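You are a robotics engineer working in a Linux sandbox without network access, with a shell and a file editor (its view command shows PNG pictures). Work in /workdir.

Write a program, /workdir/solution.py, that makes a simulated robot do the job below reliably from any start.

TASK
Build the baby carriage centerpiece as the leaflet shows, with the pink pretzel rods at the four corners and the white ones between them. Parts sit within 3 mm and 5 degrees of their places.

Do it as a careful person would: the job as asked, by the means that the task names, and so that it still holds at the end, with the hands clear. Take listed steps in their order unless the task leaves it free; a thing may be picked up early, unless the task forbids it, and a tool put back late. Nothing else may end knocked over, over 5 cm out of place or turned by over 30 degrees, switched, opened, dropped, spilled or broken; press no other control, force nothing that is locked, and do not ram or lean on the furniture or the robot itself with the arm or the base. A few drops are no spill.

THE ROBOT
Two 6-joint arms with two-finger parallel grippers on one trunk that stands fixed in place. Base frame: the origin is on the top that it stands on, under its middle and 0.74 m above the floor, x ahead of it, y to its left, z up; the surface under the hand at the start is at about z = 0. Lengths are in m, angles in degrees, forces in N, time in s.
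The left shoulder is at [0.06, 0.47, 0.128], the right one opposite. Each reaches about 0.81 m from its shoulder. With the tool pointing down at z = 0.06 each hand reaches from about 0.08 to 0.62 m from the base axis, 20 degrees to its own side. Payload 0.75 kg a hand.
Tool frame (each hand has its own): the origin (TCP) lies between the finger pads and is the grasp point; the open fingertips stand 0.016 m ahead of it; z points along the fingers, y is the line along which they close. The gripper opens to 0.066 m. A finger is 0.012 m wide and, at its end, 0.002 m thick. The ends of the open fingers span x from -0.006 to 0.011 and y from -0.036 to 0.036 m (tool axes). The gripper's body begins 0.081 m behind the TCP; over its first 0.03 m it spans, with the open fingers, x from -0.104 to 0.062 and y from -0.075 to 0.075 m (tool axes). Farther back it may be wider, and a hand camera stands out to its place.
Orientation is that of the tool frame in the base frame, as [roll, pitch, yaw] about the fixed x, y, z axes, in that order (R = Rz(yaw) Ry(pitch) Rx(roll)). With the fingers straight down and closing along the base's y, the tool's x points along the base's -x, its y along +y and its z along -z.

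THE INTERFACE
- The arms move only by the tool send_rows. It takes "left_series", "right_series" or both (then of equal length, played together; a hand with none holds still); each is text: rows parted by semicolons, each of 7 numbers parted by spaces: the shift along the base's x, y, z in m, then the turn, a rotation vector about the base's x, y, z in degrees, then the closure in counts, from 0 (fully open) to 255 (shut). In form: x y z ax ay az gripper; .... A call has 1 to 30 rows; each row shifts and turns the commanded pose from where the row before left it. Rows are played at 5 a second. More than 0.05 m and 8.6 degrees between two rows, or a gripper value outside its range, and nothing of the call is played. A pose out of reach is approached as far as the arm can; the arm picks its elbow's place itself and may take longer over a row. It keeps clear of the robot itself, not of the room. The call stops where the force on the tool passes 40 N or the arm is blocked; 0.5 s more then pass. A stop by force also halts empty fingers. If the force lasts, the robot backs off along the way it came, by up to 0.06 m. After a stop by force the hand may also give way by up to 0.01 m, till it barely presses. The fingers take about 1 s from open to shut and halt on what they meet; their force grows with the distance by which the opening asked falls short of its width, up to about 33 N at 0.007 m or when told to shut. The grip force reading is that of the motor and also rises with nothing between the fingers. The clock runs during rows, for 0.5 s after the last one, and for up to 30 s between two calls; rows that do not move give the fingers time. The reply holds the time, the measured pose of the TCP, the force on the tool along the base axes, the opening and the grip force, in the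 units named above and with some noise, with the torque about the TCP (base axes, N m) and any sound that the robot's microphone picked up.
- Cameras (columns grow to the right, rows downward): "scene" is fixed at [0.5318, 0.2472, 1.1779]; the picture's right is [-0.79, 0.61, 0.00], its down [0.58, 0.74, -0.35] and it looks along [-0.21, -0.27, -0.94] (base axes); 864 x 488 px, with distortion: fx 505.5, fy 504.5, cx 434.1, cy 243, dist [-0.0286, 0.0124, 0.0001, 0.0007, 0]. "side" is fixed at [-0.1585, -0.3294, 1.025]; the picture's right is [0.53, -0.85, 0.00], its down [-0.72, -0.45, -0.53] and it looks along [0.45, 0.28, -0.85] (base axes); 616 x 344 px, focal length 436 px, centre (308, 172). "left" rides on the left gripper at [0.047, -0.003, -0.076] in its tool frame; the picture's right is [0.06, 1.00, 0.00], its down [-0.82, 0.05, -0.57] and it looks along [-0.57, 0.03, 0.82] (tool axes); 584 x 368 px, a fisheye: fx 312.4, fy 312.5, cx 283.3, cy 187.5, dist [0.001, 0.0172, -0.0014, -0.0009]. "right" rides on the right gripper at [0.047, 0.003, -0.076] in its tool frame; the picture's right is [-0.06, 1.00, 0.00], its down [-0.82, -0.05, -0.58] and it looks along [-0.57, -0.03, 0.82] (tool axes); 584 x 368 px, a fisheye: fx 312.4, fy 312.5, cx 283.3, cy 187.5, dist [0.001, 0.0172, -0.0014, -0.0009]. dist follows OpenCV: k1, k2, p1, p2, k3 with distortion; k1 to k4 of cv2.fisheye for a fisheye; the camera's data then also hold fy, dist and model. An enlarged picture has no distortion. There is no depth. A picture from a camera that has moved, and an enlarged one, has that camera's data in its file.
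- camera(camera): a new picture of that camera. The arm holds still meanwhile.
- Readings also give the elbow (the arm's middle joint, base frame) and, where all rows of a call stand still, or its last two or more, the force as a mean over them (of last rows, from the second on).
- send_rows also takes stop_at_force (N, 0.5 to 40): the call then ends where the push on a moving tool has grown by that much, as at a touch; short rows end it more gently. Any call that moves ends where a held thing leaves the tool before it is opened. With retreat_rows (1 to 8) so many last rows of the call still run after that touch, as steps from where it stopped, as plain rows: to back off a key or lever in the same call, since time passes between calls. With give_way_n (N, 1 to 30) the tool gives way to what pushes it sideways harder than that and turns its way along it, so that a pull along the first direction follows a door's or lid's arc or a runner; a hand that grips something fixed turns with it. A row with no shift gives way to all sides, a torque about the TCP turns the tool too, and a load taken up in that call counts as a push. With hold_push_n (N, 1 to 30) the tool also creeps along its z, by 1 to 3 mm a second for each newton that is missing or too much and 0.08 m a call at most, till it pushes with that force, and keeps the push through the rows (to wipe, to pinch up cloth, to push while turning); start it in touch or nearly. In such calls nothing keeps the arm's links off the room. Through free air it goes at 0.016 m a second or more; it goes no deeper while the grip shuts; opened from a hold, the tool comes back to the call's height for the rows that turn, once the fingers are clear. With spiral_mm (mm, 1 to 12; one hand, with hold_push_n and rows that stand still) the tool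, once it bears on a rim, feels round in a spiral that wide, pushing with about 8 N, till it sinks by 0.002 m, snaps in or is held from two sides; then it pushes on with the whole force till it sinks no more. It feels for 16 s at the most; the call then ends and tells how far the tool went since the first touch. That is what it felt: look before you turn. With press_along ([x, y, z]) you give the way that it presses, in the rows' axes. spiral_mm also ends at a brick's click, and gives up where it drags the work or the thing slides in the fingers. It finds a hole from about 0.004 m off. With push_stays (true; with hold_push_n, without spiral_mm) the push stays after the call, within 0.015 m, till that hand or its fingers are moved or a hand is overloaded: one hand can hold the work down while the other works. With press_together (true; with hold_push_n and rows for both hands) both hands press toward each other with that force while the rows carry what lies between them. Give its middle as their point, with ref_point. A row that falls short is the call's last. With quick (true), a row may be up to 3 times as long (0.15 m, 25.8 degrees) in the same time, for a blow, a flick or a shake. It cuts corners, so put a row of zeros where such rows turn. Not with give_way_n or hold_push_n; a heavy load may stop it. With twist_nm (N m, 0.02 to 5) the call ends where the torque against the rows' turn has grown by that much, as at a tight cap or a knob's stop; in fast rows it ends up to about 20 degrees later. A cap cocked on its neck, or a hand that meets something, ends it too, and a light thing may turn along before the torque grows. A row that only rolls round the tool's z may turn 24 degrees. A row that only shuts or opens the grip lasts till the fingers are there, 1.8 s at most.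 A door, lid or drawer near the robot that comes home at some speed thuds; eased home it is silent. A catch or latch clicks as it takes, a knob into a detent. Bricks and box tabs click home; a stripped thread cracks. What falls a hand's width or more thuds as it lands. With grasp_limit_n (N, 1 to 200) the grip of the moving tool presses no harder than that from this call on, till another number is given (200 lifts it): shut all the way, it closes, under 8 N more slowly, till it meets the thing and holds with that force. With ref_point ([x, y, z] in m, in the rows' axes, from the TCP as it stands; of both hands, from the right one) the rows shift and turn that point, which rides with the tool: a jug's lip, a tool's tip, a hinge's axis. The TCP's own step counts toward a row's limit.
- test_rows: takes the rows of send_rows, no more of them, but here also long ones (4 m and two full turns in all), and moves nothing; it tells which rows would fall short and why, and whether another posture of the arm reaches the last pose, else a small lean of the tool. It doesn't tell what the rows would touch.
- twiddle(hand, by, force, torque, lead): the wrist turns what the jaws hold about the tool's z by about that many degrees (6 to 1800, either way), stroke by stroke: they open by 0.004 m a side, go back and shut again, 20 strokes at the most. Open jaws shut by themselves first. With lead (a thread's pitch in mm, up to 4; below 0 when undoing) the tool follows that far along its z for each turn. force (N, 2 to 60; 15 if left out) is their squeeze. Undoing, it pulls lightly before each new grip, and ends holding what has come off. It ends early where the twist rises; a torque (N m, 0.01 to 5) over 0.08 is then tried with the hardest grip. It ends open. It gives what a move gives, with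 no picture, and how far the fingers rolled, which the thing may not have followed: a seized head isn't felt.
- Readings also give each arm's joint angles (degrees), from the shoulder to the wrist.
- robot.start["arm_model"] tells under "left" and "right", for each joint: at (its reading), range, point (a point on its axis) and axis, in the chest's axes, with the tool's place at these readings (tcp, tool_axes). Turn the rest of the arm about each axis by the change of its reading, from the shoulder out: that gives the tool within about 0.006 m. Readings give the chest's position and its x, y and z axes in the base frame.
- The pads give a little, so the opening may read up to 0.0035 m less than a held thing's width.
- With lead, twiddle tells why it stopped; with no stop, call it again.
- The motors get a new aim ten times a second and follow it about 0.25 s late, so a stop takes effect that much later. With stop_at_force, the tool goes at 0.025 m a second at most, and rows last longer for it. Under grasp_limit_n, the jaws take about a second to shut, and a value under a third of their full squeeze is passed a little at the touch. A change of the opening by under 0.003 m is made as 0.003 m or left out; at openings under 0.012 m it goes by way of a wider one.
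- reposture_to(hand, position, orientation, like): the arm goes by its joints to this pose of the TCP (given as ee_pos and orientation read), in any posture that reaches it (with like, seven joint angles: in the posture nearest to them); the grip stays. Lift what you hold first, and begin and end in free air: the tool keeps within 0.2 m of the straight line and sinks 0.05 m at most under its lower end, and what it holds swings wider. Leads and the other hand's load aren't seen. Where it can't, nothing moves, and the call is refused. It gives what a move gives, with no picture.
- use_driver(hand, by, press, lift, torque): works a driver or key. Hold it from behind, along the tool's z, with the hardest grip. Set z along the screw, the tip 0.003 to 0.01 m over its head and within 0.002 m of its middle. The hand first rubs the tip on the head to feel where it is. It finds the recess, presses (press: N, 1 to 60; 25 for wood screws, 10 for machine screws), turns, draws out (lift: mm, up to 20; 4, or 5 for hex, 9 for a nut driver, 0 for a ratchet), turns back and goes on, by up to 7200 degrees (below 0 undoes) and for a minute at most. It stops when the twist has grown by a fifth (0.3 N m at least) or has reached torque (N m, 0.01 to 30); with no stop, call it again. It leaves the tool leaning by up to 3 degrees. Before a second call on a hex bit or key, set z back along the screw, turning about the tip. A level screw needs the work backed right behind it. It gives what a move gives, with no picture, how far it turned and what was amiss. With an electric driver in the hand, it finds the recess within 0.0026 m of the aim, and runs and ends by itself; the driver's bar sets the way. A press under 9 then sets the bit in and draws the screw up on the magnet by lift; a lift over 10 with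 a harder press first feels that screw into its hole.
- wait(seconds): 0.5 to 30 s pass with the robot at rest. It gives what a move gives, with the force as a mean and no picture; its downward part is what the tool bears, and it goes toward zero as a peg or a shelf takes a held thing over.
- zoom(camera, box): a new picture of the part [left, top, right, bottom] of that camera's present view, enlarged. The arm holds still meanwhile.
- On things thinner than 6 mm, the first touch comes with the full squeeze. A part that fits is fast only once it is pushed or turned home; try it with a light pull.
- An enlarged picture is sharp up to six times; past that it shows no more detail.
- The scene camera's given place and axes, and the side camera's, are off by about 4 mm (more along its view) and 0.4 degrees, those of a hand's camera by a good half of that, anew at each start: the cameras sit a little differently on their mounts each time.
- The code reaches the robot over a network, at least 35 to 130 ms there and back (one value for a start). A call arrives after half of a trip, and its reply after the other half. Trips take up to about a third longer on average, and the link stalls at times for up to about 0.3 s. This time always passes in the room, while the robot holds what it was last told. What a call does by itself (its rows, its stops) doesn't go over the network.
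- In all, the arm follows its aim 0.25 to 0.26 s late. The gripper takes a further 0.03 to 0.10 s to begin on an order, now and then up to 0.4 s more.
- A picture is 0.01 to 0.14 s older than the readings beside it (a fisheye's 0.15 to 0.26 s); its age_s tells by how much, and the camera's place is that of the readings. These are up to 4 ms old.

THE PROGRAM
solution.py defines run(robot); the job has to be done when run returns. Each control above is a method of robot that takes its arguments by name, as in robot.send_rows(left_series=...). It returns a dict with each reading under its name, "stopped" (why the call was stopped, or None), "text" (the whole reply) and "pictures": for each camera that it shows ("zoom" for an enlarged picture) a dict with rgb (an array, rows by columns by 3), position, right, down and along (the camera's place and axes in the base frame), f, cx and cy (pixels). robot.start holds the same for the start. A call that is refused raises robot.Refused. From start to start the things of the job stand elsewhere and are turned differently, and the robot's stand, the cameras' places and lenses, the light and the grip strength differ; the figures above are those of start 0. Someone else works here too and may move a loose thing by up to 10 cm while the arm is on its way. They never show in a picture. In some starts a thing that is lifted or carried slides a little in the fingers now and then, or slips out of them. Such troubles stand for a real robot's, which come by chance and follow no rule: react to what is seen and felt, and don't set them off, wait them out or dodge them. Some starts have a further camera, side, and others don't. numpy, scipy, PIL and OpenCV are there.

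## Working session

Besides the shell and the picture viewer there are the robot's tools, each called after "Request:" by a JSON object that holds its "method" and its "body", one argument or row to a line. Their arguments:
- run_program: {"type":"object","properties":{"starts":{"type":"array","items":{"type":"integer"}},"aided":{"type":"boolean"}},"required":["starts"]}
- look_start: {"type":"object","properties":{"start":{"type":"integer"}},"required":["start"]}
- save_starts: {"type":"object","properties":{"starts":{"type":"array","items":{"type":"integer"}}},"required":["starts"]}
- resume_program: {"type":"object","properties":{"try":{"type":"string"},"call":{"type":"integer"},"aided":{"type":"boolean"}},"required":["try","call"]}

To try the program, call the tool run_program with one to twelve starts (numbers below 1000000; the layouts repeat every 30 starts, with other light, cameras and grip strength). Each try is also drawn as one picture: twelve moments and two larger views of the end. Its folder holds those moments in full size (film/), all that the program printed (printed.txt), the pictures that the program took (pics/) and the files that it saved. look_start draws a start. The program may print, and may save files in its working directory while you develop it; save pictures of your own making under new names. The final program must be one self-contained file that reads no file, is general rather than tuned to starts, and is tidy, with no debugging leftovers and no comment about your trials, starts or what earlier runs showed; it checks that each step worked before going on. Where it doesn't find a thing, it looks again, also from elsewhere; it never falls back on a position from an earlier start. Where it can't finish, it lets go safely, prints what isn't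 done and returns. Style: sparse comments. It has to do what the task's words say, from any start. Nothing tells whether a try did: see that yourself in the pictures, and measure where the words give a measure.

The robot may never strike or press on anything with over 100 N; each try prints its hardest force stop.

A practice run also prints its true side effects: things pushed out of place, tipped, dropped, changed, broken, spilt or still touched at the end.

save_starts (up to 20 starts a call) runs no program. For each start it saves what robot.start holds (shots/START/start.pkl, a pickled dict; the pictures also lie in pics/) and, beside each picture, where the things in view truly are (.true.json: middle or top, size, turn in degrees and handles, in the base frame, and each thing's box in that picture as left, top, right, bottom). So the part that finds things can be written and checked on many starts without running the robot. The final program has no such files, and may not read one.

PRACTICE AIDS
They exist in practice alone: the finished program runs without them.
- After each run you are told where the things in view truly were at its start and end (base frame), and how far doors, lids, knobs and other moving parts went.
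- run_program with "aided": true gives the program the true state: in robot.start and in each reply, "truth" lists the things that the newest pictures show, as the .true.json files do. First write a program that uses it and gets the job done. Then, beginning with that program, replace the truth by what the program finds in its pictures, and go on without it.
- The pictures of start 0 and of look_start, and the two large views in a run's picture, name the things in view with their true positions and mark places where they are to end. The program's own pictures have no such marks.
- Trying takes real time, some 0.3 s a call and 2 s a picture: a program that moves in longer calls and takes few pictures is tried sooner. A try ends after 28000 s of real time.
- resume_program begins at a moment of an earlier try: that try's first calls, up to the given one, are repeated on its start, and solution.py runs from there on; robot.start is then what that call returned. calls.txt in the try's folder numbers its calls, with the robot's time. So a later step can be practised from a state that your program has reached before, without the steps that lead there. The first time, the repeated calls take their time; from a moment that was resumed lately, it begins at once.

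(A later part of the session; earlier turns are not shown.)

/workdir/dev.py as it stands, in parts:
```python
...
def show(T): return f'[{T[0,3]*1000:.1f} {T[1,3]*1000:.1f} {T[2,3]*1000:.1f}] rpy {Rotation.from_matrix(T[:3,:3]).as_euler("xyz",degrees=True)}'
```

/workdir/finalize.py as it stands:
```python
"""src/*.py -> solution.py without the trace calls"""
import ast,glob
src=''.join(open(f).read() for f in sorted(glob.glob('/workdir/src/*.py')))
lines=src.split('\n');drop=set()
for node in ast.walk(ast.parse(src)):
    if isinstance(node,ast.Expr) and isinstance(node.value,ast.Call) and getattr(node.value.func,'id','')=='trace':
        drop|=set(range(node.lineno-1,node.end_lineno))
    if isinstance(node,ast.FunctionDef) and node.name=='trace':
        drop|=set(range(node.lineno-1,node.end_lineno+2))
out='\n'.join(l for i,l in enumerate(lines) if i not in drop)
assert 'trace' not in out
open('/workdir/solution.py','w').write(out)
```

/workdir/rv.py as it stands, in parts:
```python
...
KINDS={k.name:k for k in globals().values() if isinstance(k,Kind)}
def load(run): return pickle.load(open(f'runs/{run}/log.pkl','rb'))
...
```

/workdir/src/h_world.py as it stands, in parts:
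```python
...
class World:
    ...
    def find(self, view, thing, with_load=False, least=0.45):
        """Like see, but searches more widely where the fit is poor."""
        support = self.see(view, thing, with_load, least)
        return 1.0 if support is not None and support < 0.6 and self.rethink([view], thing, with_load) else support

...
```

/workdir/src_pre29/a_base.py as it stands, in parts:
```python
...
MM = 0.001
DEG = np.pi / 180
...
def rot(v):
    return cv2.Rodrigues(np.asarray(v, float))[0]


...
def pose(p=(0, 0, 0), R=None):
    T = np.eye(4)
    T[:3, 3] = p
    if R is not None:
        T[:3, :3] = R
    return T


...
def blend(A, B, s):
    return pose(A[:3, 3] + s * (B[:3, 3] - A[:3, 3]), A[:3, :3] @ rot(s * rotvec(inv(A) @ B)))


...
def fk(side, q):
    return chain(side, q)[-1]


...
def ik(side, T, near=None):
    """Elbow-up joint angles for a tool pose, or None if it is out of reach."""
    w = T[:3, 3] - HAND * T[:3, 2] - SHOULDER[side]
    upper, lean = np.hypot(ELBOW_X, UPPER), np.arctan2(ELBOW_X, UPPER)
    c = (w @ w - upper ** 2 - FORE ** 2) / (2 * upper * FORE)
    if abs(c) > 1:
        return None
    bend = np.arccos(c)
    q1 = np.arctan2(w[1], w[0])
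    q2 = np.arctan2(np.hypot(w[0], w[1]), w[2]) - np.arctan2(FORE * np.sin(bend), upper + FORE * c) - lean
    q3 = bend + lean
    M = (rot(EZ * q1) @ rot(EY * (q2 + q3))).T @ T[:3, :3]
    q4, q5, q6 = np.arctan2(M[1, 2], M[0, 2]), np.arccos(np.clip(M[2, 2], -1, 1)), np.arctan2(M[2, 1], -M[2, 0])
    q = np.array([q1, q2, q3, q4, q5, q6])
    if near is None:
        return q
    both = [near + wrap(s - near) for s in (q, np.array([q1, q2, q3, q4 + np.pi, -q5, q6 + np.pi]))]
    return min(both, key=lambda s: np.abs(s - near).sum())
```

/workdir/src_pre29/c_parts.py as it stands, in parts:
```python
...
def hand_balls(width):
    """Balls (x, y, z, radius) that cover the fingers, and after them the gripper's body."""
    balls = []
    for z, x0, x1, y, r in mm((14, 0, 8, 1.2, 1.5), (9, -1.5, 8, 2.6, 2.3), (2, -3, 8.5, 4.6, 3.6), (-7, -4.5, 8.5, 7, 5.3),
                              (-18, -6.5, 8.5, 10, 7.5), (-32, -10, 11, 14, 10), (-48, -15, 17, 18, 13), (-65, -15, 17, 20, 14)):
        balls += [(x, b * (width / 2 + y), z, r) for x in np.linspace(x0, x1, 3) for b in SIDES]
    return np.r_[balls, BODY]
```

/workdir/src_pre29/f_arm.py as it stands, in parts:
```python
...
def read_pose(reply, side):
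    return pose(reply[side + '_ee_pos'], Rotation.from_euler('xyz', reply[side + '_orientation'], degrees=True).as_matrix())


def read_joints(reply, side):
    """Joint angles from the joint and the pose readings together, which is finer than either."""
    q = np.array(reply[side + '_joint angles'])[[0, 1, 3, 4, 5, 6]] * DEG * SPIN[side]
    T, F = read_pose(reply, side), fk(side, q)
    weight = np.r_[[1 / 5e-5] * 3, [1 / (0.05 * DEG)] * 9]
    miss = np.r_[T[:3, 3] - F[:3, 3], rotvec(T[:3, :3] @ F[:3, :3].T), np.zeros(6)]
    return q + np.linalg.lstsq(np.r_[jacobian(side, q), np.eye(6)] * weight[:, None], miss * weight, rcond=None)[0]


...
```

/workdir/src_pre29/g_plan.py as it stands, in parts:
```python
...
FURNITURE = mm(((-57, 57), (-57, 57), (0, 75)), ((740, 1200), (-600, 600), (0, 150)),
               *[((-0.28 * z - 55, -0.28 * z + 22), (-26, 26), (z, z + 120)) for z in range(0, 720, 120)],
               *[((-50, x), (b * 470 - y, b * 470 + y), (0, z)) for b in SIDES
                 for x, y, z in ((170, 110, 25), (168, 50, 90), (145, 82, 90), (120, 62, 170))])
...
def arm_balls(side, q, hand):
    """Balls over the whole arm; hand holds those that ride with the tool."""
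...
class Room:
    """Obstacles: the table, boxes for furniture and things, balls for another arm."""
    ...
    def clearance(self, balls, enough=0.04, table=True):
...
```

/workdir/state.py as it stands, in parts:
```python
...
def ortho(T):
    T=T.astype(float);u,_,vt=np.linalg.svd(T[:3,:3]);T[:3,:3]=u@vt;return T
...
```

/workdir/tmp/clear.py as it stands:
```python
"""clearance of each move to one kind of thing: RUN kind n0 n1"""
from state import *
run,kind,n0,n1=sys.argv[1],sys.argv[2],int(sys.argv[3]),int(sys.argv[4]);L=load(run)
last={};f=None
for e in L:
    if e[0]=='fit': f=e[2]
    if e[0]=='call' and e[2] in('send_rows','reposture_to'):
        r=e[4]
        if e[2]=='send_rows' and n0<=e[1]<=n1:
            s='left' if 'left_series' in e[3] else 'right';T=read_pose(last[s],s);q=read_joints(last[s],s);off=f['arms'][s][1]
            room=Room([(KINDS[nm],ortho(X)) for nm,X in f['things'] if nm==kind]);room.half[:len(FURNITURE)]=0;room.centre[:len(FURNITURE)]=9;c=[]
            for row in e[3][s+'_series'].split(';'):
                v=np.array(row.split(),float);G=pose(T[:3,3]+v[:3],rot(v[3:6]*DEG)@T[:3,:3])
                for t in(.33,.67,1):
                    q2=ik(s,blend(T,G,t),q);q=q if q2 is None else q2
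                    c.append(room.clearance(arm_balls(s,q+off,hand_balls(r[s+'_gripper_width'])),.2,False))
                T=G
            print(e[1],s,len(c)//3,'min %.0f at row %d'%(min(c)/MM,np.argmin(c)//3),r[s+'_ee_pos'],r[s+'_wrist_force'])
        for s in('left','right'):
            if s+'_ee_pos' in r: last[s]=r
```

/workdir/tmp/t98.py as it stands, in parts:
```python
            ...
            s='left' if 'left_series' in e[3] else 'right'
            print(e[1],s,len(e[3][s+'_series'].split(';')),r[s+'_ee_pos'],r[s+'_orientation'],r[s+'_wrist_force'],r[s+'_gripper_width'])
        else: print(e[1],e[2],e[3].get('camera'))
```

```bash
cd /workdir; cat > tmp/near.py <<'E'
"""moves that came near things other than the one handled"""
from state import *
def near(run,limit=1):
    L=load(run);last={};f=None;out=[];held={}
    for e in L:
        if e[0]=='fit': f=e[2]
        if e[0]=='arm': held[e[2]]=e[6]
        if e[0]=='call' and e[2] in('send_rows','reposture_to'):
            r=e[4]
            s='left' if 'left_series' in e[3] else 'right'
            if e[2]=='send_rows' and f and s in last and len(f['things'])>20:
                T=read_pose(last[s],s);q=read_joints(last[s],s);off=f['arms'][s][1];w=r[s+'_gripper_width'];hb=hand_balls(w)
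                ends=[fk(s,x+off)[:3,3] for x in(q,read_joints(r,s),f['arms'][s][0])]
                th=[(KINDS[nm],ortho(X)) for nm,X in f['things']]
                def R(ts):
                    room=Room(ts);room.half[:len(FURNITURE)]=0;room.centre[:len(FURNITURE)]=9;return room
                d=[min(R([t]).clearance(np.r_[p,0][None],.05,False) for p in ends) for t in th]
                k=np.argmin(d);rest=[t for j,t in enumerate(th) if j!=k or d[k]>.02]
                shove=not held.get(s) and e[3][s+'_series'].endswith('255')
                room=R(rest);c=[]
                for row in e[3][s+'_series'].split(';'):
                    v=np.array(row.split(),float);G=pose(T[:3,3]+v[:3],rot(v[3:6]*DEG)@T[:3,:3])
                    for t in((.5,1) if np.abs(v[:3]).max()>.012 else(1,)):
                        q2=ik(s,blend(T,G,t),q);q=q if q2 is None else q2
                        b=arm_balls(s,q+off,hb);c.append((room.clearance(b,.02,False),b))
                    T=G
                m,b=min(c,key=lambda x:x[0])
                if m<limit*MM and not shove:
                    t=min(rest,key=lambda t:R([t]).clearance(b,.02,False));j=np.argmin([R([t]).clearance(x[None],.02,False) for x in b])
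                    out.append((e[1],s[0],(held.get(s) or '-'),t[0].name,round(m/MM),'F' if j<48 else f'B{j}'))
            for s in('left','right'):
                if s+'_ee_pos' in r: last[s]=r
    g=[]
    for o in out:
        if g and g[-1][3]==o[3] and o[0]-g[-1][0]<12: g[-1]=min(g[-1],o,key=lambda x:x[4])
        else: g.append(o)
    print(run,'; '.join(' '.join(map(str,o)) for o in g),flush=True)
for run in sys.argv[1:]: near(run)
E
R=$(ls runs | grep -E "^029"); (./py tmp/near.py $(echo "$R" | head -6) > tmp/o1.txt 2>&1 & ./py tmp/near.py $(echo "$R" | tail -6) > tmp/o2.txt 2>&1; wait); cat tmp/o1.txt tmp/o2.txt
```

```text
029_start193 18 r - kitchen -25 B53; 38 r - kitchen -26 B53; 103 l long panel chassis 1 B61; 310 l wheel chassis 1 F; 396 r - hood -5 F; 487 l wheel chassis -2 F; 544 r - hood -3 F; 547 r - kitchen -40 B59; 920 r - kitchen -24 B62
029_start194 26 l - chassis -1 F; 371 l - panel rack 0 F; 392 l wheel chassis 0 F; 464 l wheel chassis 1 F; 554 r - hood -10 B58; 640 l - deck -3 F; 1008 r - kitchen -17 F; 1054 r - kitchen -32 B61; 1178 l - kitchen 1 B72
029_start20 210 l end panel chassis 0 F; 285 l wheel wheel -11 B59; 299 l wheel wheel -6 B59; 309 l - chassis 0 F; 322 l - panel rack 0 F; 498 l wheel wheel 0 B58; 511 l wheel chassis -1 F
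029_start21 108 l long panel chassis -7 B58; 190 l end panel long panel -3 F; 302 l wheel chassis 1 F; 317 l - panel rack -3 B61; 380 l - panel rack 0 B61; 396 l wheel chassis 1 F; 484 r - hood 1 F; 602 r - hood -1 B58; 644 l - wheel -2 F; 655 l wheel deck 0 B58; 656 l - wheel -4 F; 1008 r pink rod pink rod -1 B58; 1148 r - pink rod 0 F
029_start22 196 l end panel long panel -2 F; 288 l wheel wheel -2 F; 304 l wheel panel rack -1 B58; 348 l wheel chassis 0 F; 398 r - hood -4 F; 451 l - panel rack -2 B61; 491 l wheel chassis -1 F; 916 r - kitchen -13 B58; 952 r - kitchen -5 B61; 1140 r - pink rod -1 F
029_start23 378 l wheel chassis 1 F; 448 l wheel chassis 0 F; 493 l wheel deck -1 B61; 659 r - kitchen -33 B58; 812 r - kitchen -4 B59; 896 r - kitchen -1 B59
029_start24 480 l wheel chassis 0 F; 496 l - panel rack 0 B61; 656 r handle hood -4 B59; 659 r handle deck -6 F; 663 r - hood -18 B58; 815 r white rod white rod -4 F; 821 r white rod hood -8 F; 830 r white rod white rod -4 F; 847 r white rod hood -7 F; 1029 r pink rod white rod -3 F; 1042 r - kitchen -19 B59
029_start25 324 l - panel rack 0 F; 410 l wheel chassis 0 F; 449 l - chassis 1 F; 459 r - white rod -1 B58; 488 r hood deck -1 F; 498 r - hood 0 F; 527 r handle hood -2 B61; 825 r pink rod white rod -7 F
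029_start26 115 l long panel chassis -1 B61; 289 l - panel rack 1 F; 309 l wheel chassis 1 F; 334 l wheel panel rack -5 F; 353 l wheel panel rack -3 F; 438 l - kitchen -16 B71; 467 l wheel chassis -3 F; 822 l - kitchen 1 B71; 964 l - kitchen -1 B72
029_start27 26 l - chassis 0 F; 222 r - kitchen -8 B53; 355 l wheel chassis 0 F; 366 l - kitchen 1 B72; 398 l - kitchen -14 B72; 426 l wheel chassis 1 F; 462 l wheel chassis 1 F; 522 r - kitchen -41 B48; 837 r pink rod white rod -1 F; 1005 l - kitchen -1 B72
029_start28 234 l - panel rack -1 B61; 253 l wheel chassis 0 F; 271 r - kitchen -6 B65; 276 l wheel handle -4 B58; 286 l wheel chassis -1 F; 299 r - kitchen -8 B65; 333 l - panel rack -2 B61; 352 l wheel chassis 0 F; 763 r - white rod 1 B61; 794 l - kitchen 0 B71; 815 l - handle 1 B61
029_start29 126 l - kitchen -3 B72; 180 l end panel kitchen 0 B72; 298 l wheel kitchen -1 B71; 320 l wheel chassis 0 F; 327 l - kitchen -19 B71; 356 l wheel chassis 1 F; 464 l wheel chassis 1 F; 478 r - hood 0 F; 657 r - kitchen -9 F; 846 r - kitchen -29 B53; 870 r pink rod white rod 0 F
```

```bash
cd /workdir && grep -n "KITCHEN\b" -B1 -A8 src/c_parts.py | sed -n 1,50p; sed -n 100,179p src/g_plan.py; cat > tmp/t100.py <<'E'
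from state import *
run,n=sys.argv[1],int(sys.argv[2]);L=load(run);aim={};f=None;prev={}
for e in L:
    if e[0]=='fit': f=e[2]
    if e[0]=='call' and e[1]==n:
        r=e[4];s='left' if 'left_series' in e[3] else 'right';off=f['arms'][s][1]
        T=read_pose(prev[s],s);q=read_joints(prev[s],s);room=Room([(KINDS[nm],ortho(X)) for nm,X in f['things'] if nm=='kitchen'])
        print('start',show(T),(q/DEG).round(),'off',(off/DEG).round(1))
        for row in e[3][s+'_series'].split(';'):
            v=np.array(row.split(),float);T=pose(T[:3,3]+v[:3],rot(v[3:6]*DEG)@T[:3,:3]);q=ik(s,T,q)
            print(show(T),(q/DEG).round(),round(room.clearance(arm_balls(s,q+off,hand_balls(r[s+'_gripper_width'])),.1,False)/MM))
        print('end',show(read_pose(r,s)),(read_joints(r,s)/DEG).round())
    if e[0]=='call':
        for s in('left','right'):
            if s+'_ee_pos' in e[4]: prev[s]=e[4]
E
./py tmp/t100.py 029_start27 522
```

```text
240-         for closing, width, depth in ((EX, 58, 2), (EY, 7, 9))]
241:KITCHEN, UNSEEN_KITCHEN = kitchen_kind(-570, 592), kitchen_kind(-515, 572)
242:FIXTURES = LEAFLET, KITCHEN, UNSEEN_KITCHEN
243-PANEL_RACK = Kind('panel rack', Shape().box(mm(-100, 100), mm(-193, 50.5), mm(0, 19.5), BOARD), [(-100, 100, -193, 51, 0, 20)])
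244-
245-STOCK = {
246-    PANEL_RACK: [(LONG_PANEL, pose(mm(0, y, 8))) for y in (-26, 26)] + [(END_PANEL, pose(mm(x, -78, 8))) for x in (-50, 50)]
247-    + [(WHEEL, pose(mm(x, y, 35.3))) for y in (-173, -128) for x in (-45, 45)],
248-    ROD_RACK: [(SIGN, pose(mm(0, 0, 28)))] + [(WHITE_ROD, pose(mm(x, y, 8))) for y in (-54.5, -98.5) for x in (-30, 10, 50, 90)],
249-}
250-
            rungs, least = [end], self.free(end)
            need = min(least - 0.002, 0.02)
            while least >= need and len(rungs) < 8:
                if len(rungs) > 1 or not found:
                    found.append((0.08 * len(rungs) + 40 * max(0.022 - least, 0) + 0.2 * (1 - way[2]), rungs, least - 0.002))
                q = ik(self.side, pose(0.025 * way) @ fk(self.side, rungs[-1]), rungs[-1])
                if posture_cost(q) == np.inf or self.free((q + rungs[-1]) / 2) < need:
                    break
                rungs, least = rungs + [q], self.free(q)
        return cheapest(found, 14)

    def arches(self, pairs):
        """Ways from one ladder's top to another's that bend up and back."""
        draw = self.chance.uniform
        for k in range(1200):
            _, up, _, down = pairs[int(draw() ** 2 * len(pairs))]
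            a, b = up[1][-1], down[1][-1]
            back, fold, pitch, swing = draw((0, -35, -25, -25), (50, 30, 25, 25)) * DEG * draw(0.15, 1)
            lift = np.array([swing * (k % 3 == 0), -back, fold, 0, back - fold + pitch * (k % 4 == 0), 0])
            shares = [(draw(),), (0, 1), np.sort(draw(size=2)), (0, 0.5, 1)][k % 7 % 4]
            vias = [a + np.clip(s + self.chance.normal(size=6) * 0.35 * (k % 5 > 1), 0, 1) * (b - a) + lift * draw(0, 1.5) for s in shares]
            for q in vias:
                q[4] = np.clip(q[4], 20 * DEG, 117 * DEG)
            if all(posture_cost(q) < np.inf for q in vias):
                yield span(np.diff([a, *vias, b], axis=0)).sum() + up[0] + down[0], up, vias, down

    def over_the_top(self, start, goal, ways, margin):
        ups, downs = self.ladders(start, ways), self.ladders(goal, ways)
        pairs = cheapest([(up[0] + down[0], up, [], down) for up in ups for down in downs], None)
        for paths in (pairs, self.arches(pairs)):
            for _, (_, up, above), vias, (_, down, beyond) in cheapest(paths, None):
                if (all(self.free(q) > margin for q in vias)
                        and self.passable([up[-1], *vias, down[-1]], [(up[-1], above), (down[-1], beyond)], margin)):
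                    return up + vias + down[::-1]

    def threaded(self, start, goal, margin):
        """Grows a tree of ways from each end until they meet."""
        ends, trees = [(q, self.free(q) - 0.002) for q in (start, goal)], ([[start]], [[goal]])
        for k in range(2500):
            own, other = trees[k % 2], trees[1 - k % 2]
            way = own[int(len(own) * self.chance.uniform() ** (0.3, 1, 3)[k % 3])]
            step = self.chance.normal((0, 0, 0.3, 0, 0, 0), (1, 1, 1, 4, 4, 4)) * self.chance.uniform(0.008, 0.04)
            q = ik(self.side, pose(step[:3]) @ fk(self.side, way[-1]) @ pose(R=rot(step[3:])), way[-1])
            if posture_cost(q) == np.inf or not self.passable([way[-1], q], ends, margin):
                continue
            own.append(way + [q])
            near = other[np.argmin(span(np.array([w[-1] for w in other]) - q))]
            line = joint_line(self.side, q, near[-1], 0.012)
            gone = next((i for i, p in enumerate(line) if not self.fits(p, ends, margin)), None)
            if gone is None:
                corners, short = (own[-1] + near[::-1])[::1 - 2 * (k % 2)], [start]
                while len(corners) > 1:
                    last = next((i for i in range(len(corners) - 1, 1, -1) if self.passable([corners[0], corners[i]], ends, margin)), 1)
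                    corners = corners[last:]
                    short.append(corners[0])
                return short
            if gone > 3:
                own.append(own[-1] + [line[gone - 2]])

    def route(self, start, goal):
        """The corners of a path, or None."""
        slants = [unit((np.cos(a), np.sin(a), rise)) for a in np.arange(0, 360, 30) * DEG for rise in (0.2, 1.2)]
        return (self.over_the_top(start, goal, [EZ], 0.022) or self.over_the_top(start, goal, [EZ, *slants], 0.022)
                or self.threaded(start, goal, 0.018) or self.over_the_top(start, goal, [EZ], 0.012)
                or self.threaded(start, goal, 0.012) or self.threaded(start, goal, 0.007))


def viewpoints(side, mount, focus, distances, heights=(20, 35, 50, 65, 80)):
    """Postures, with their costs, from which the hand camera has the focus in the free part of its picture."""
    sight = unit((-0.3, 0, 1))
    base = tool_pose(mount[:3, 3], sight, EY)
    for distance in distances:
        for height in np.array(heights) * DEG:
            for bearing in np.arange(0, 360, 15) * DEG:
                out = np.r_[np.cos(height) * np.array([np.cos(bearing), np.sin(bearing)]), np.sin(height)]
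                eye = tool_pose(focus + distance * out, -out, np.cross(EZ, out))
                for roll in np.array([0, 180, 60, -60, 120, -120]) * DEG:
                    q = ik(side, eye @ turn(EZ, roll) @ inv(base))
                    if posture_cost(q) < 3:
                        yield posture_cost(q), q, eye[:3, 3]
start [349.9 -476.6 33.0] rpy [-165.5  -41.7  163.4] [  1.  28. 101.  -3.  95.  13.] off [-0.   0.  -0.1 -1.  -1.3  0. ]
[350.0 -478.4 37.5] rpy [-165.75  -40.71  163.37] [  0.  27. 101.  -3.  95.  13.] -41
[346.1 -478.6 32.7] rpy [-165.75  -40.71  163.37] [  0.  27. 102.  -3.  93.  13.] -41
[342.2 -478.7 28.0] rpy [-165.75  -40.71  163.37] [  0.  27. 103.  -3.  92.  13.] -41
[342.2 -478.7 28.0] rpy [-165.75  -40.71  163.37] [  0.  27. 103.  -3.  92.  13.] -41
[342.2 -478.7 28.0] rpy [-165.75  -40.71  163.37] [  0.  27. 103.  -3.  92.  13.] -41
[342.0 -477.4 23.8] rpy [-165.5  -41.7  163.4] [  1.  28. 103.  -3.  93.  13.] -40
end [341.7 -477.7 24.7] rpy [-165.4  -41.6  163.5] [  1.  28. 103.  -3.  93.  13.]
```

```bash
cd /workdir && awk '$1>=535 && $1<=565' runs/029_start194/trace.txt | cut -c1-170; echo; awk '$1>=268 && $1<=300' runs/029_start20/trace.txt | cut -c1-170; for r in runs/029_*; do echo $r $(grep -c . $r/trace.txt) $(grep TROUBLE $r/trace.txt | cut -d' ' -f1,4- | tr '\n' ';'); done
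```

```text
536 877s vantage left [0.18 0.1  0.25] hidden 0.0 score 1.11
538 883s inspect wheel True [-0.03 -2.6  -0.65  0.3   0.24 -0.51] 2.68 0.6 doubt 0.19
539 883s vantage left [0.18 0.1  0.25] hidden 0.0 score 0.25
541 888s inspect wheel True [-0.01  0.66 -0.14  0.1   0.01  0.06] 0.67 0.12 doubt 0.23
543 888s inspect wheel True [ 0.03  0.16 -1.03 -0.43  0.15 -0.92] 1.05 1.02 doubt 0.27
544 888s inspect deck True [-0.03 -0.59 -0.39 -0.2  -0.06 -0.28] 0.5 0.35 doubt 0.36
544 888s touch up wheel 5.79 2.58 0.85
549 901s close in wheel 0.8 [ -0.49  -0.03 -46.82   0.03  -0.32  -0.42]
551 904s close in wheel 0.78 [ -0.91  -0.95 -22.24   0.23  -0.03  -0.41]
556 911s gripped wheel 54.9 [ 0.49 -0.31 -0.76  0.19 -0.2  -0.4 ]
556 911s vantage left [-0.17  0.    0.2 ] hidden 0.29 score 3.05
560 920s watch [0.79 0.73] [0.82 0.81] [2.14 0.6 ] 0.13 [ 0.08  0.45 -0.02]
562 923s watch [0.77] [0.81] [0.03 0.97] 0.27 [-0.59  0.05 -0.05]
565 928s inspect wheel True [-0.46  1.38 -1.45 -0.19  0.06 -1.34] 1.52 1.35 doubt 0.35
565 928s plan hood right 0.12 [-68.   0.  26.] tilt 15.0

272 364s close in wheel 0.79 [ -1.59  -0.2  -46.65  -0.12   0.89  -0.35]
274 367s close in wheel 0.78 [  0.03  -0.28 -22.94  -0.05  -0.13  -0.41]
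279 374s gripped wheel 54.1 [-0.94 -1.07 -0.09  0.1  -0.03 -0.44]
280 377s lifted 54.1
280 377s vantage right [ 0.18 -0.11  0.15] hidden 0.0 score 0.97
287 404s watch [0.74 0.8 ] [0.74 0.8 ] [41.89  2.24] 0.36 [ 0.72 -0.72  0.18]
291 408s watch [0.84 0.77] [0.84 0.81] [30.05  1.56] 0.25 [ 0.07 -0.22 -0.23]
294 410s watch [0.84 0.74] [0.83 0.79] [24.51  3.78] 0.2 [-0.3  -0.15  0.18]
298 414s watch [0.82 0.77] [0.83 0.81] [25.53  3.65] 0.18 [-0.14 -0.31  0.05]
runs/029_start193 414
runs/029_start194 462
runs/029_start20 452 566 the hood is not where it was;
runs/029_start21 490
runs/029_start22 500 1047 the right arm is held up;
runs/029_start23 386
runs/029_start24 536 1172 there is no way to fit the hood;1179 there is no way to fit the hood;1182 there is no way to fit the hood;1185 there is no way to fit the hood;1188 there is no way to fit the hood;
runs/029_start25 359
runs/029_start26 393 333 the left arm is held up;
runs/029_start27 416 214 the deck is not where it was;637 the right arm was stopped on its way;
runs/029_start28 427 467 the handle or the carriage has shifted;
runs/029_start29 444
```

```bash
cd /workdir && cat > tmp/calls.py <<'E'
from rv import *
run,a,b=sys.argv[1],int(sys.argv[2]),int(sys.argv[3]);L=load(run)
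for e in L:
    if e[0]=='call' and a<=e[1]<=b:
        r=e[4]
        if e[2]=='send_rows':
            s='left' if 'left_series' in e[3] else 'right';t=r['text'];i=t.find('out of reach')
            print(e[1],s,len(e[3][s+'_series'].split(';')),r[s+'_ee_pos'],r[s+'_orientation'],r[s+'_wrist_force'],r[s+'_gripper_width'],r[s+'_joint angles'],r['stopped'] or '',t[i:i+170] if i>=0 else '')
        elif e[2]=='reposture_to': print(e[1],e[2])
    if e[0]=='move' and a<=e[1]<=b:
        side,before,goal,q=e[2][:4];print('    miss mm',((fk(side,q)[:3,3]-fk(side,goal)[:3,3])/MM).round(1),'joints',((q-goal)/DEG).round(1))
E
awk '$1>=1036 && $1<=1050' runs/029_start22/trace.txt | cut -c1-170; ./py tmp/calls.py 029_start22 1042 1047; echo; awk '$1>=320 && $1<=336' runs/029_start26/trace.txt | cut -c1-170; ./py tmp/calls.py 029_start26 328 333; echo;  awk '$1>=630 && $1<=640' runs/029_start27/trace.txt | cut -c1-170; ./py tmp/calls.py 029_start27 635 639; awk '$1>=450 && $1<=475' runs/029_start28/trace.txt | cut -c1-170;
```

```text
1036 1718s rethink sign 2 0.59 0.86 [ 1.4   2.07  2.02  0.68 -0.24 -0.18]
1036 1718s JUMPED
1037 1718s watch [0.75 0.83 0.56] [0.   0.87 1.   0.8 ] [34.14  2.04] 0.38 [ 0.56 -0.04 -0.41]
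1040 1722s watch [0.75 0.83] [0.73 0.88] [29.11  1.12] 0.31 [ 0.22  0.12 -0.38]
1043 1724s rethink sign 2 0.79 0.8 [-0.12  2.09  0.11  0.77 -0.05 -0.18]
1044 1724s rethink sign 1 0.28 0.8 [ 0.62 -0.22  9.13 -0.17 -0.07  0.24]
1044 1724s JUMPED
1044 1724s watch [0.74 0.82 0.79] [0.73 0.86 1.  ] [35.28  3.59] 1.0 [-0.1   0.52 -0.07]
1044 1724s peck 2 [-0.47  0.69  0.  ] 9.28
1047 1731s TROUBLE the right arm is held up
1047 1731s plan sign right 0.0 [20.  0. 26.] tilt 50.08
1047 1731s vantage left [-0.22  0.13  0.19] hidden 0.0 score -0.18
1050 1734s watch [0.73 0.81] [0.63 0.87] [65.75  4.29] 0.79 [ 1.16  1.26 -0.5 ]
1045 right 5 [0.1806, -0.04, 0.2942] [-173.4, -48.0, 21.6] [-0.8, 3.8, 4.7] 0.006 [91.3, -1.0, 0.0, 91.4, -44.6, 68.4, -104.1]  
    miss mm [ 1.4 -1.1  6. ] joints [ 0.  -0.5 -0.1 -0.7 -0.  -0.2]
1046 right 5 [0.1811, -0.04, 0.2942] [-173.4, -48.0, 21.5] [-2.0, 2.9, 6.2] 0.006 [91.3, -1.0, 0.0, 91.5, -44.7, 68.3, -104.1]  
    miss mm [ 1.9 -1.1  6. ] joints [-0.  -0.5 -0.  -0.8 -0.1 -0.2]
1047 right 6 [0.181, -0.0406, 0.3013] [-173.3, -47.9, 21.4] [-0.2, 0.8, 1.1] 0.006 [91.2, -1.0, 0.0, 90.0, -44.2, 69.4, -105.2]  
    miss mm [-0.1 -0.7  0.3] joints [-0.  -0.  -0.1  0.2  0.3 -0.1]

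320 488s close in wheel 0.8 [ -0.49   0.39 -21.56  -0.21   0.04  -0.08]
325 495s gripped wheel 54.0 [ 0.17 -0.19 -0.65 -0.03  0.02  0.01]
326 498s lifted 54.0
326 498s vantage right [-0.13 -0.23  0.18] hidden 0.0 score 0.66
330 507s watch [0.74 0.65] [0.78 0.79] [37.61 10.11] 0.16 [ 0.16 -0.79 -0.23]
333 514s TROUBLE the left arm is held up
333 514s plan wheel left 1.29 [-56. -56.  30.] tilt 35.72
333 514s vantage right [-0.13 -0.23  0.18] hidden 0.0 score -0.18
336 520s watch [0.73 0.65] [0.73 0.8 ] [35.47  7.47] 0.13 [ 1.71 -0.14 -1.54]
328 left 20 [0.2235, 0.0729, 0.0527] [178.1, 37.7, 148.3] [1.5, -0.1, 2.2] 0.054 [80.6, 11.6, 0.0, 120.0, -54.7, 36.2, 91.6]  
    miss mm [-0.  -6.3  8.7] joints [-0.2 -0.7 -0.6  0.5 -0.2  0.6]
331 left 6 [0.2298, 0.0679, 0.047] [177.8, 37.8, 148.0] [0.7, -3.7, 0.9] 0.054 [79.8, 13.3, 0.0, 118.9, -55.7, 35.5, 91.8]  
    miss mm [-2.4 -5.6  3.6] joints [-0.4 -0.  -0.7 -0.1 -0.  -0. ]
332 left 5 [0.2301, 0.0682, 0.0465] [177.4, 37.8, 147.1] [0.2, -7.6, -0.6] 0.054 [79.7, 13.3, 0.0, 119.0, -55.9, 35.2, 91.3]  
    miss mm [-2.1 -5.3  3.1] joints [-0.3 -0.  -0.5  0.1 -0.3  0.5]
333 left 7 [0.2223, 0.0708, 0.048] [177.4, 38.1, 146.5] [-0.9, -1.4, -1.2] 0.054 [80.9, 12.4, 0.0, 120.2, -56.6, 35.5, 92.5]  
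    miss mm [ 0.  -1.3  1.4] joints [-0.  -0.1 -0.1  0.3 -0.2  0.3]

633 1112s gripped white rod 13.4 [ 0.05  0.64  0.3  -0.25 -0.04 -0.08]
634 1115s lifted 13.4
634 1115s vantage left [-0.15  0.15  0.15] hidden 0.0 score 0.84
637 1129s TROUBLE the right arm was stopped on its way
637 1129s plan white rod right 0.62 [-18.   0.   6.] tilt 15.04
637 1129s vantage left [-0.2   0.15  0.15] hidden 0.0 score -0.18
635 left 24 [0.1115, 0.0545, 0.2635] [127.7, 13.4, 74.2] [-1.6, -0.2, -1.4] 0.065 [105.1, 0.4, 0.0, 98.4, -54.4, 76.2, 17.3]  
    miss mm [-0.4  0.2 -0. ] joints [-0.  -0.2  0.2 -0.1 -0.2 -0. ]
636 right 30 [0.1905, -0.4032, 0.4797] [162.6, 40.5, -179.2] [0.9, 1.1, -6.9] 0.0134 [36.2, -44.7, 0.0, 81.1, -6.7, 100.5, 25.0]  out of reach, approached as far as the arm can: row 24 (row 24: the arm can't take that pose from this posture; short by 0.015 m and 2.0 degrees)
right joints allow a tur
    miss mm [ -28.9 -382.2  183.3] joints [-33.2 -61.5  25.8  -9.5   6.3  28.8]
637 right 3 [0.1905, -0.4037, 0.4802] [162.5, 40.6, -179.4] [1.0, 1.2, -6.5] 0.0134 [36.0, -44.7, 0.0, 81.0, -6.7, 100.5, 25.1]  
638 reposture_to
639 right 30 [0.2512, -0.0609, 0.3888] [173.9, 23.6, -130.2] [-0.2, 2.2, 7.3] 0.0134 [65.0, 11.0, 0.0, 46.8, -0.1, 97.9, 13.8]  
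453 780s close in handle 0.77 [ -0.88   0.1  -45.55  -0.25   0.78  -0.25]
455 782s close in handle 0.74 [  1.12  -0.6  -22.19  -0.1    0.33  -0.41]
460 790s gripped handle 52.7 [ 0.07 -0.1  -0.29 -0.04 -0.02 -0.1 ]
461 793s lifted 52.7
461 793s vantage right [ 0.07 -0.25  0.18] hidden 0.0 score 0.84
466 808s watch [0.84 0.7 ] [0.79 0.93] [33.65 12.63] 0.59 [-0.28 -9.98  0.79]
467 812s TROUBLE the handle or the carriage has shifted
467 812s plan handle left 0.0 [89.  0.  5.] tilt 4.67
467 812s vantage right [ 0.07 -0.26  0.19] hidden 0.0 score 0.1
470 816s watch [0.84 0.8 ] [0.78 0.92] [35.92  1.28] 0.49 [ 0.42 -0.74  0.03]
473 819s rethink handle 2 0.77 0.79 [ 1.4   0.08 -1.97 -0.18 -1.33  0.02]
474 819s watch [0.82 0.88 0.87] [0.53 0.84 0.77] [27.03  0.35] 0.31 [ 0.13 -0.94 -0.07]
```

```bash
cd /workdir && ls src && wc -l src/*.py && cat build.sh && ls runs | tail -15
```

```text
a_base.py
b_vision.py
c_parts.py
d_search.py
e_belief.py
f_arm.py
g_plan.py
h_world.py
i_job.py
j_run.py
   151 src/a_base.py
   360 src/b_vision.py
   316 src/c_parts.py
    86 src/d_search.py
   136 src/e_belief.py
   197 src/f_arm.py
   179 src/g_plan.py
   422 src/h_world.py
   707 src/i_job.py
    16 src/j_run.py
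  2570 total
#!/bin/bash
# ./build.sh [experiment file]: dev build; ./build.sh final: clean build
cd /workdir
if [ "$1" = final ]; then python3 finalize.py; else cat src/*.py tmp/devhead.py $1 > solution.py; fi
python3 -c "import ast;ast.parse(open('/workdir/solution.py').read())" && wc -l solution.py
028_start163
028_start164
028_start166
029_start193
029_start194
029_start20
029_start21
029_start22
029_start23
029_start24
029_start25
029_start26
029_start27
029_start28
029_start29
```

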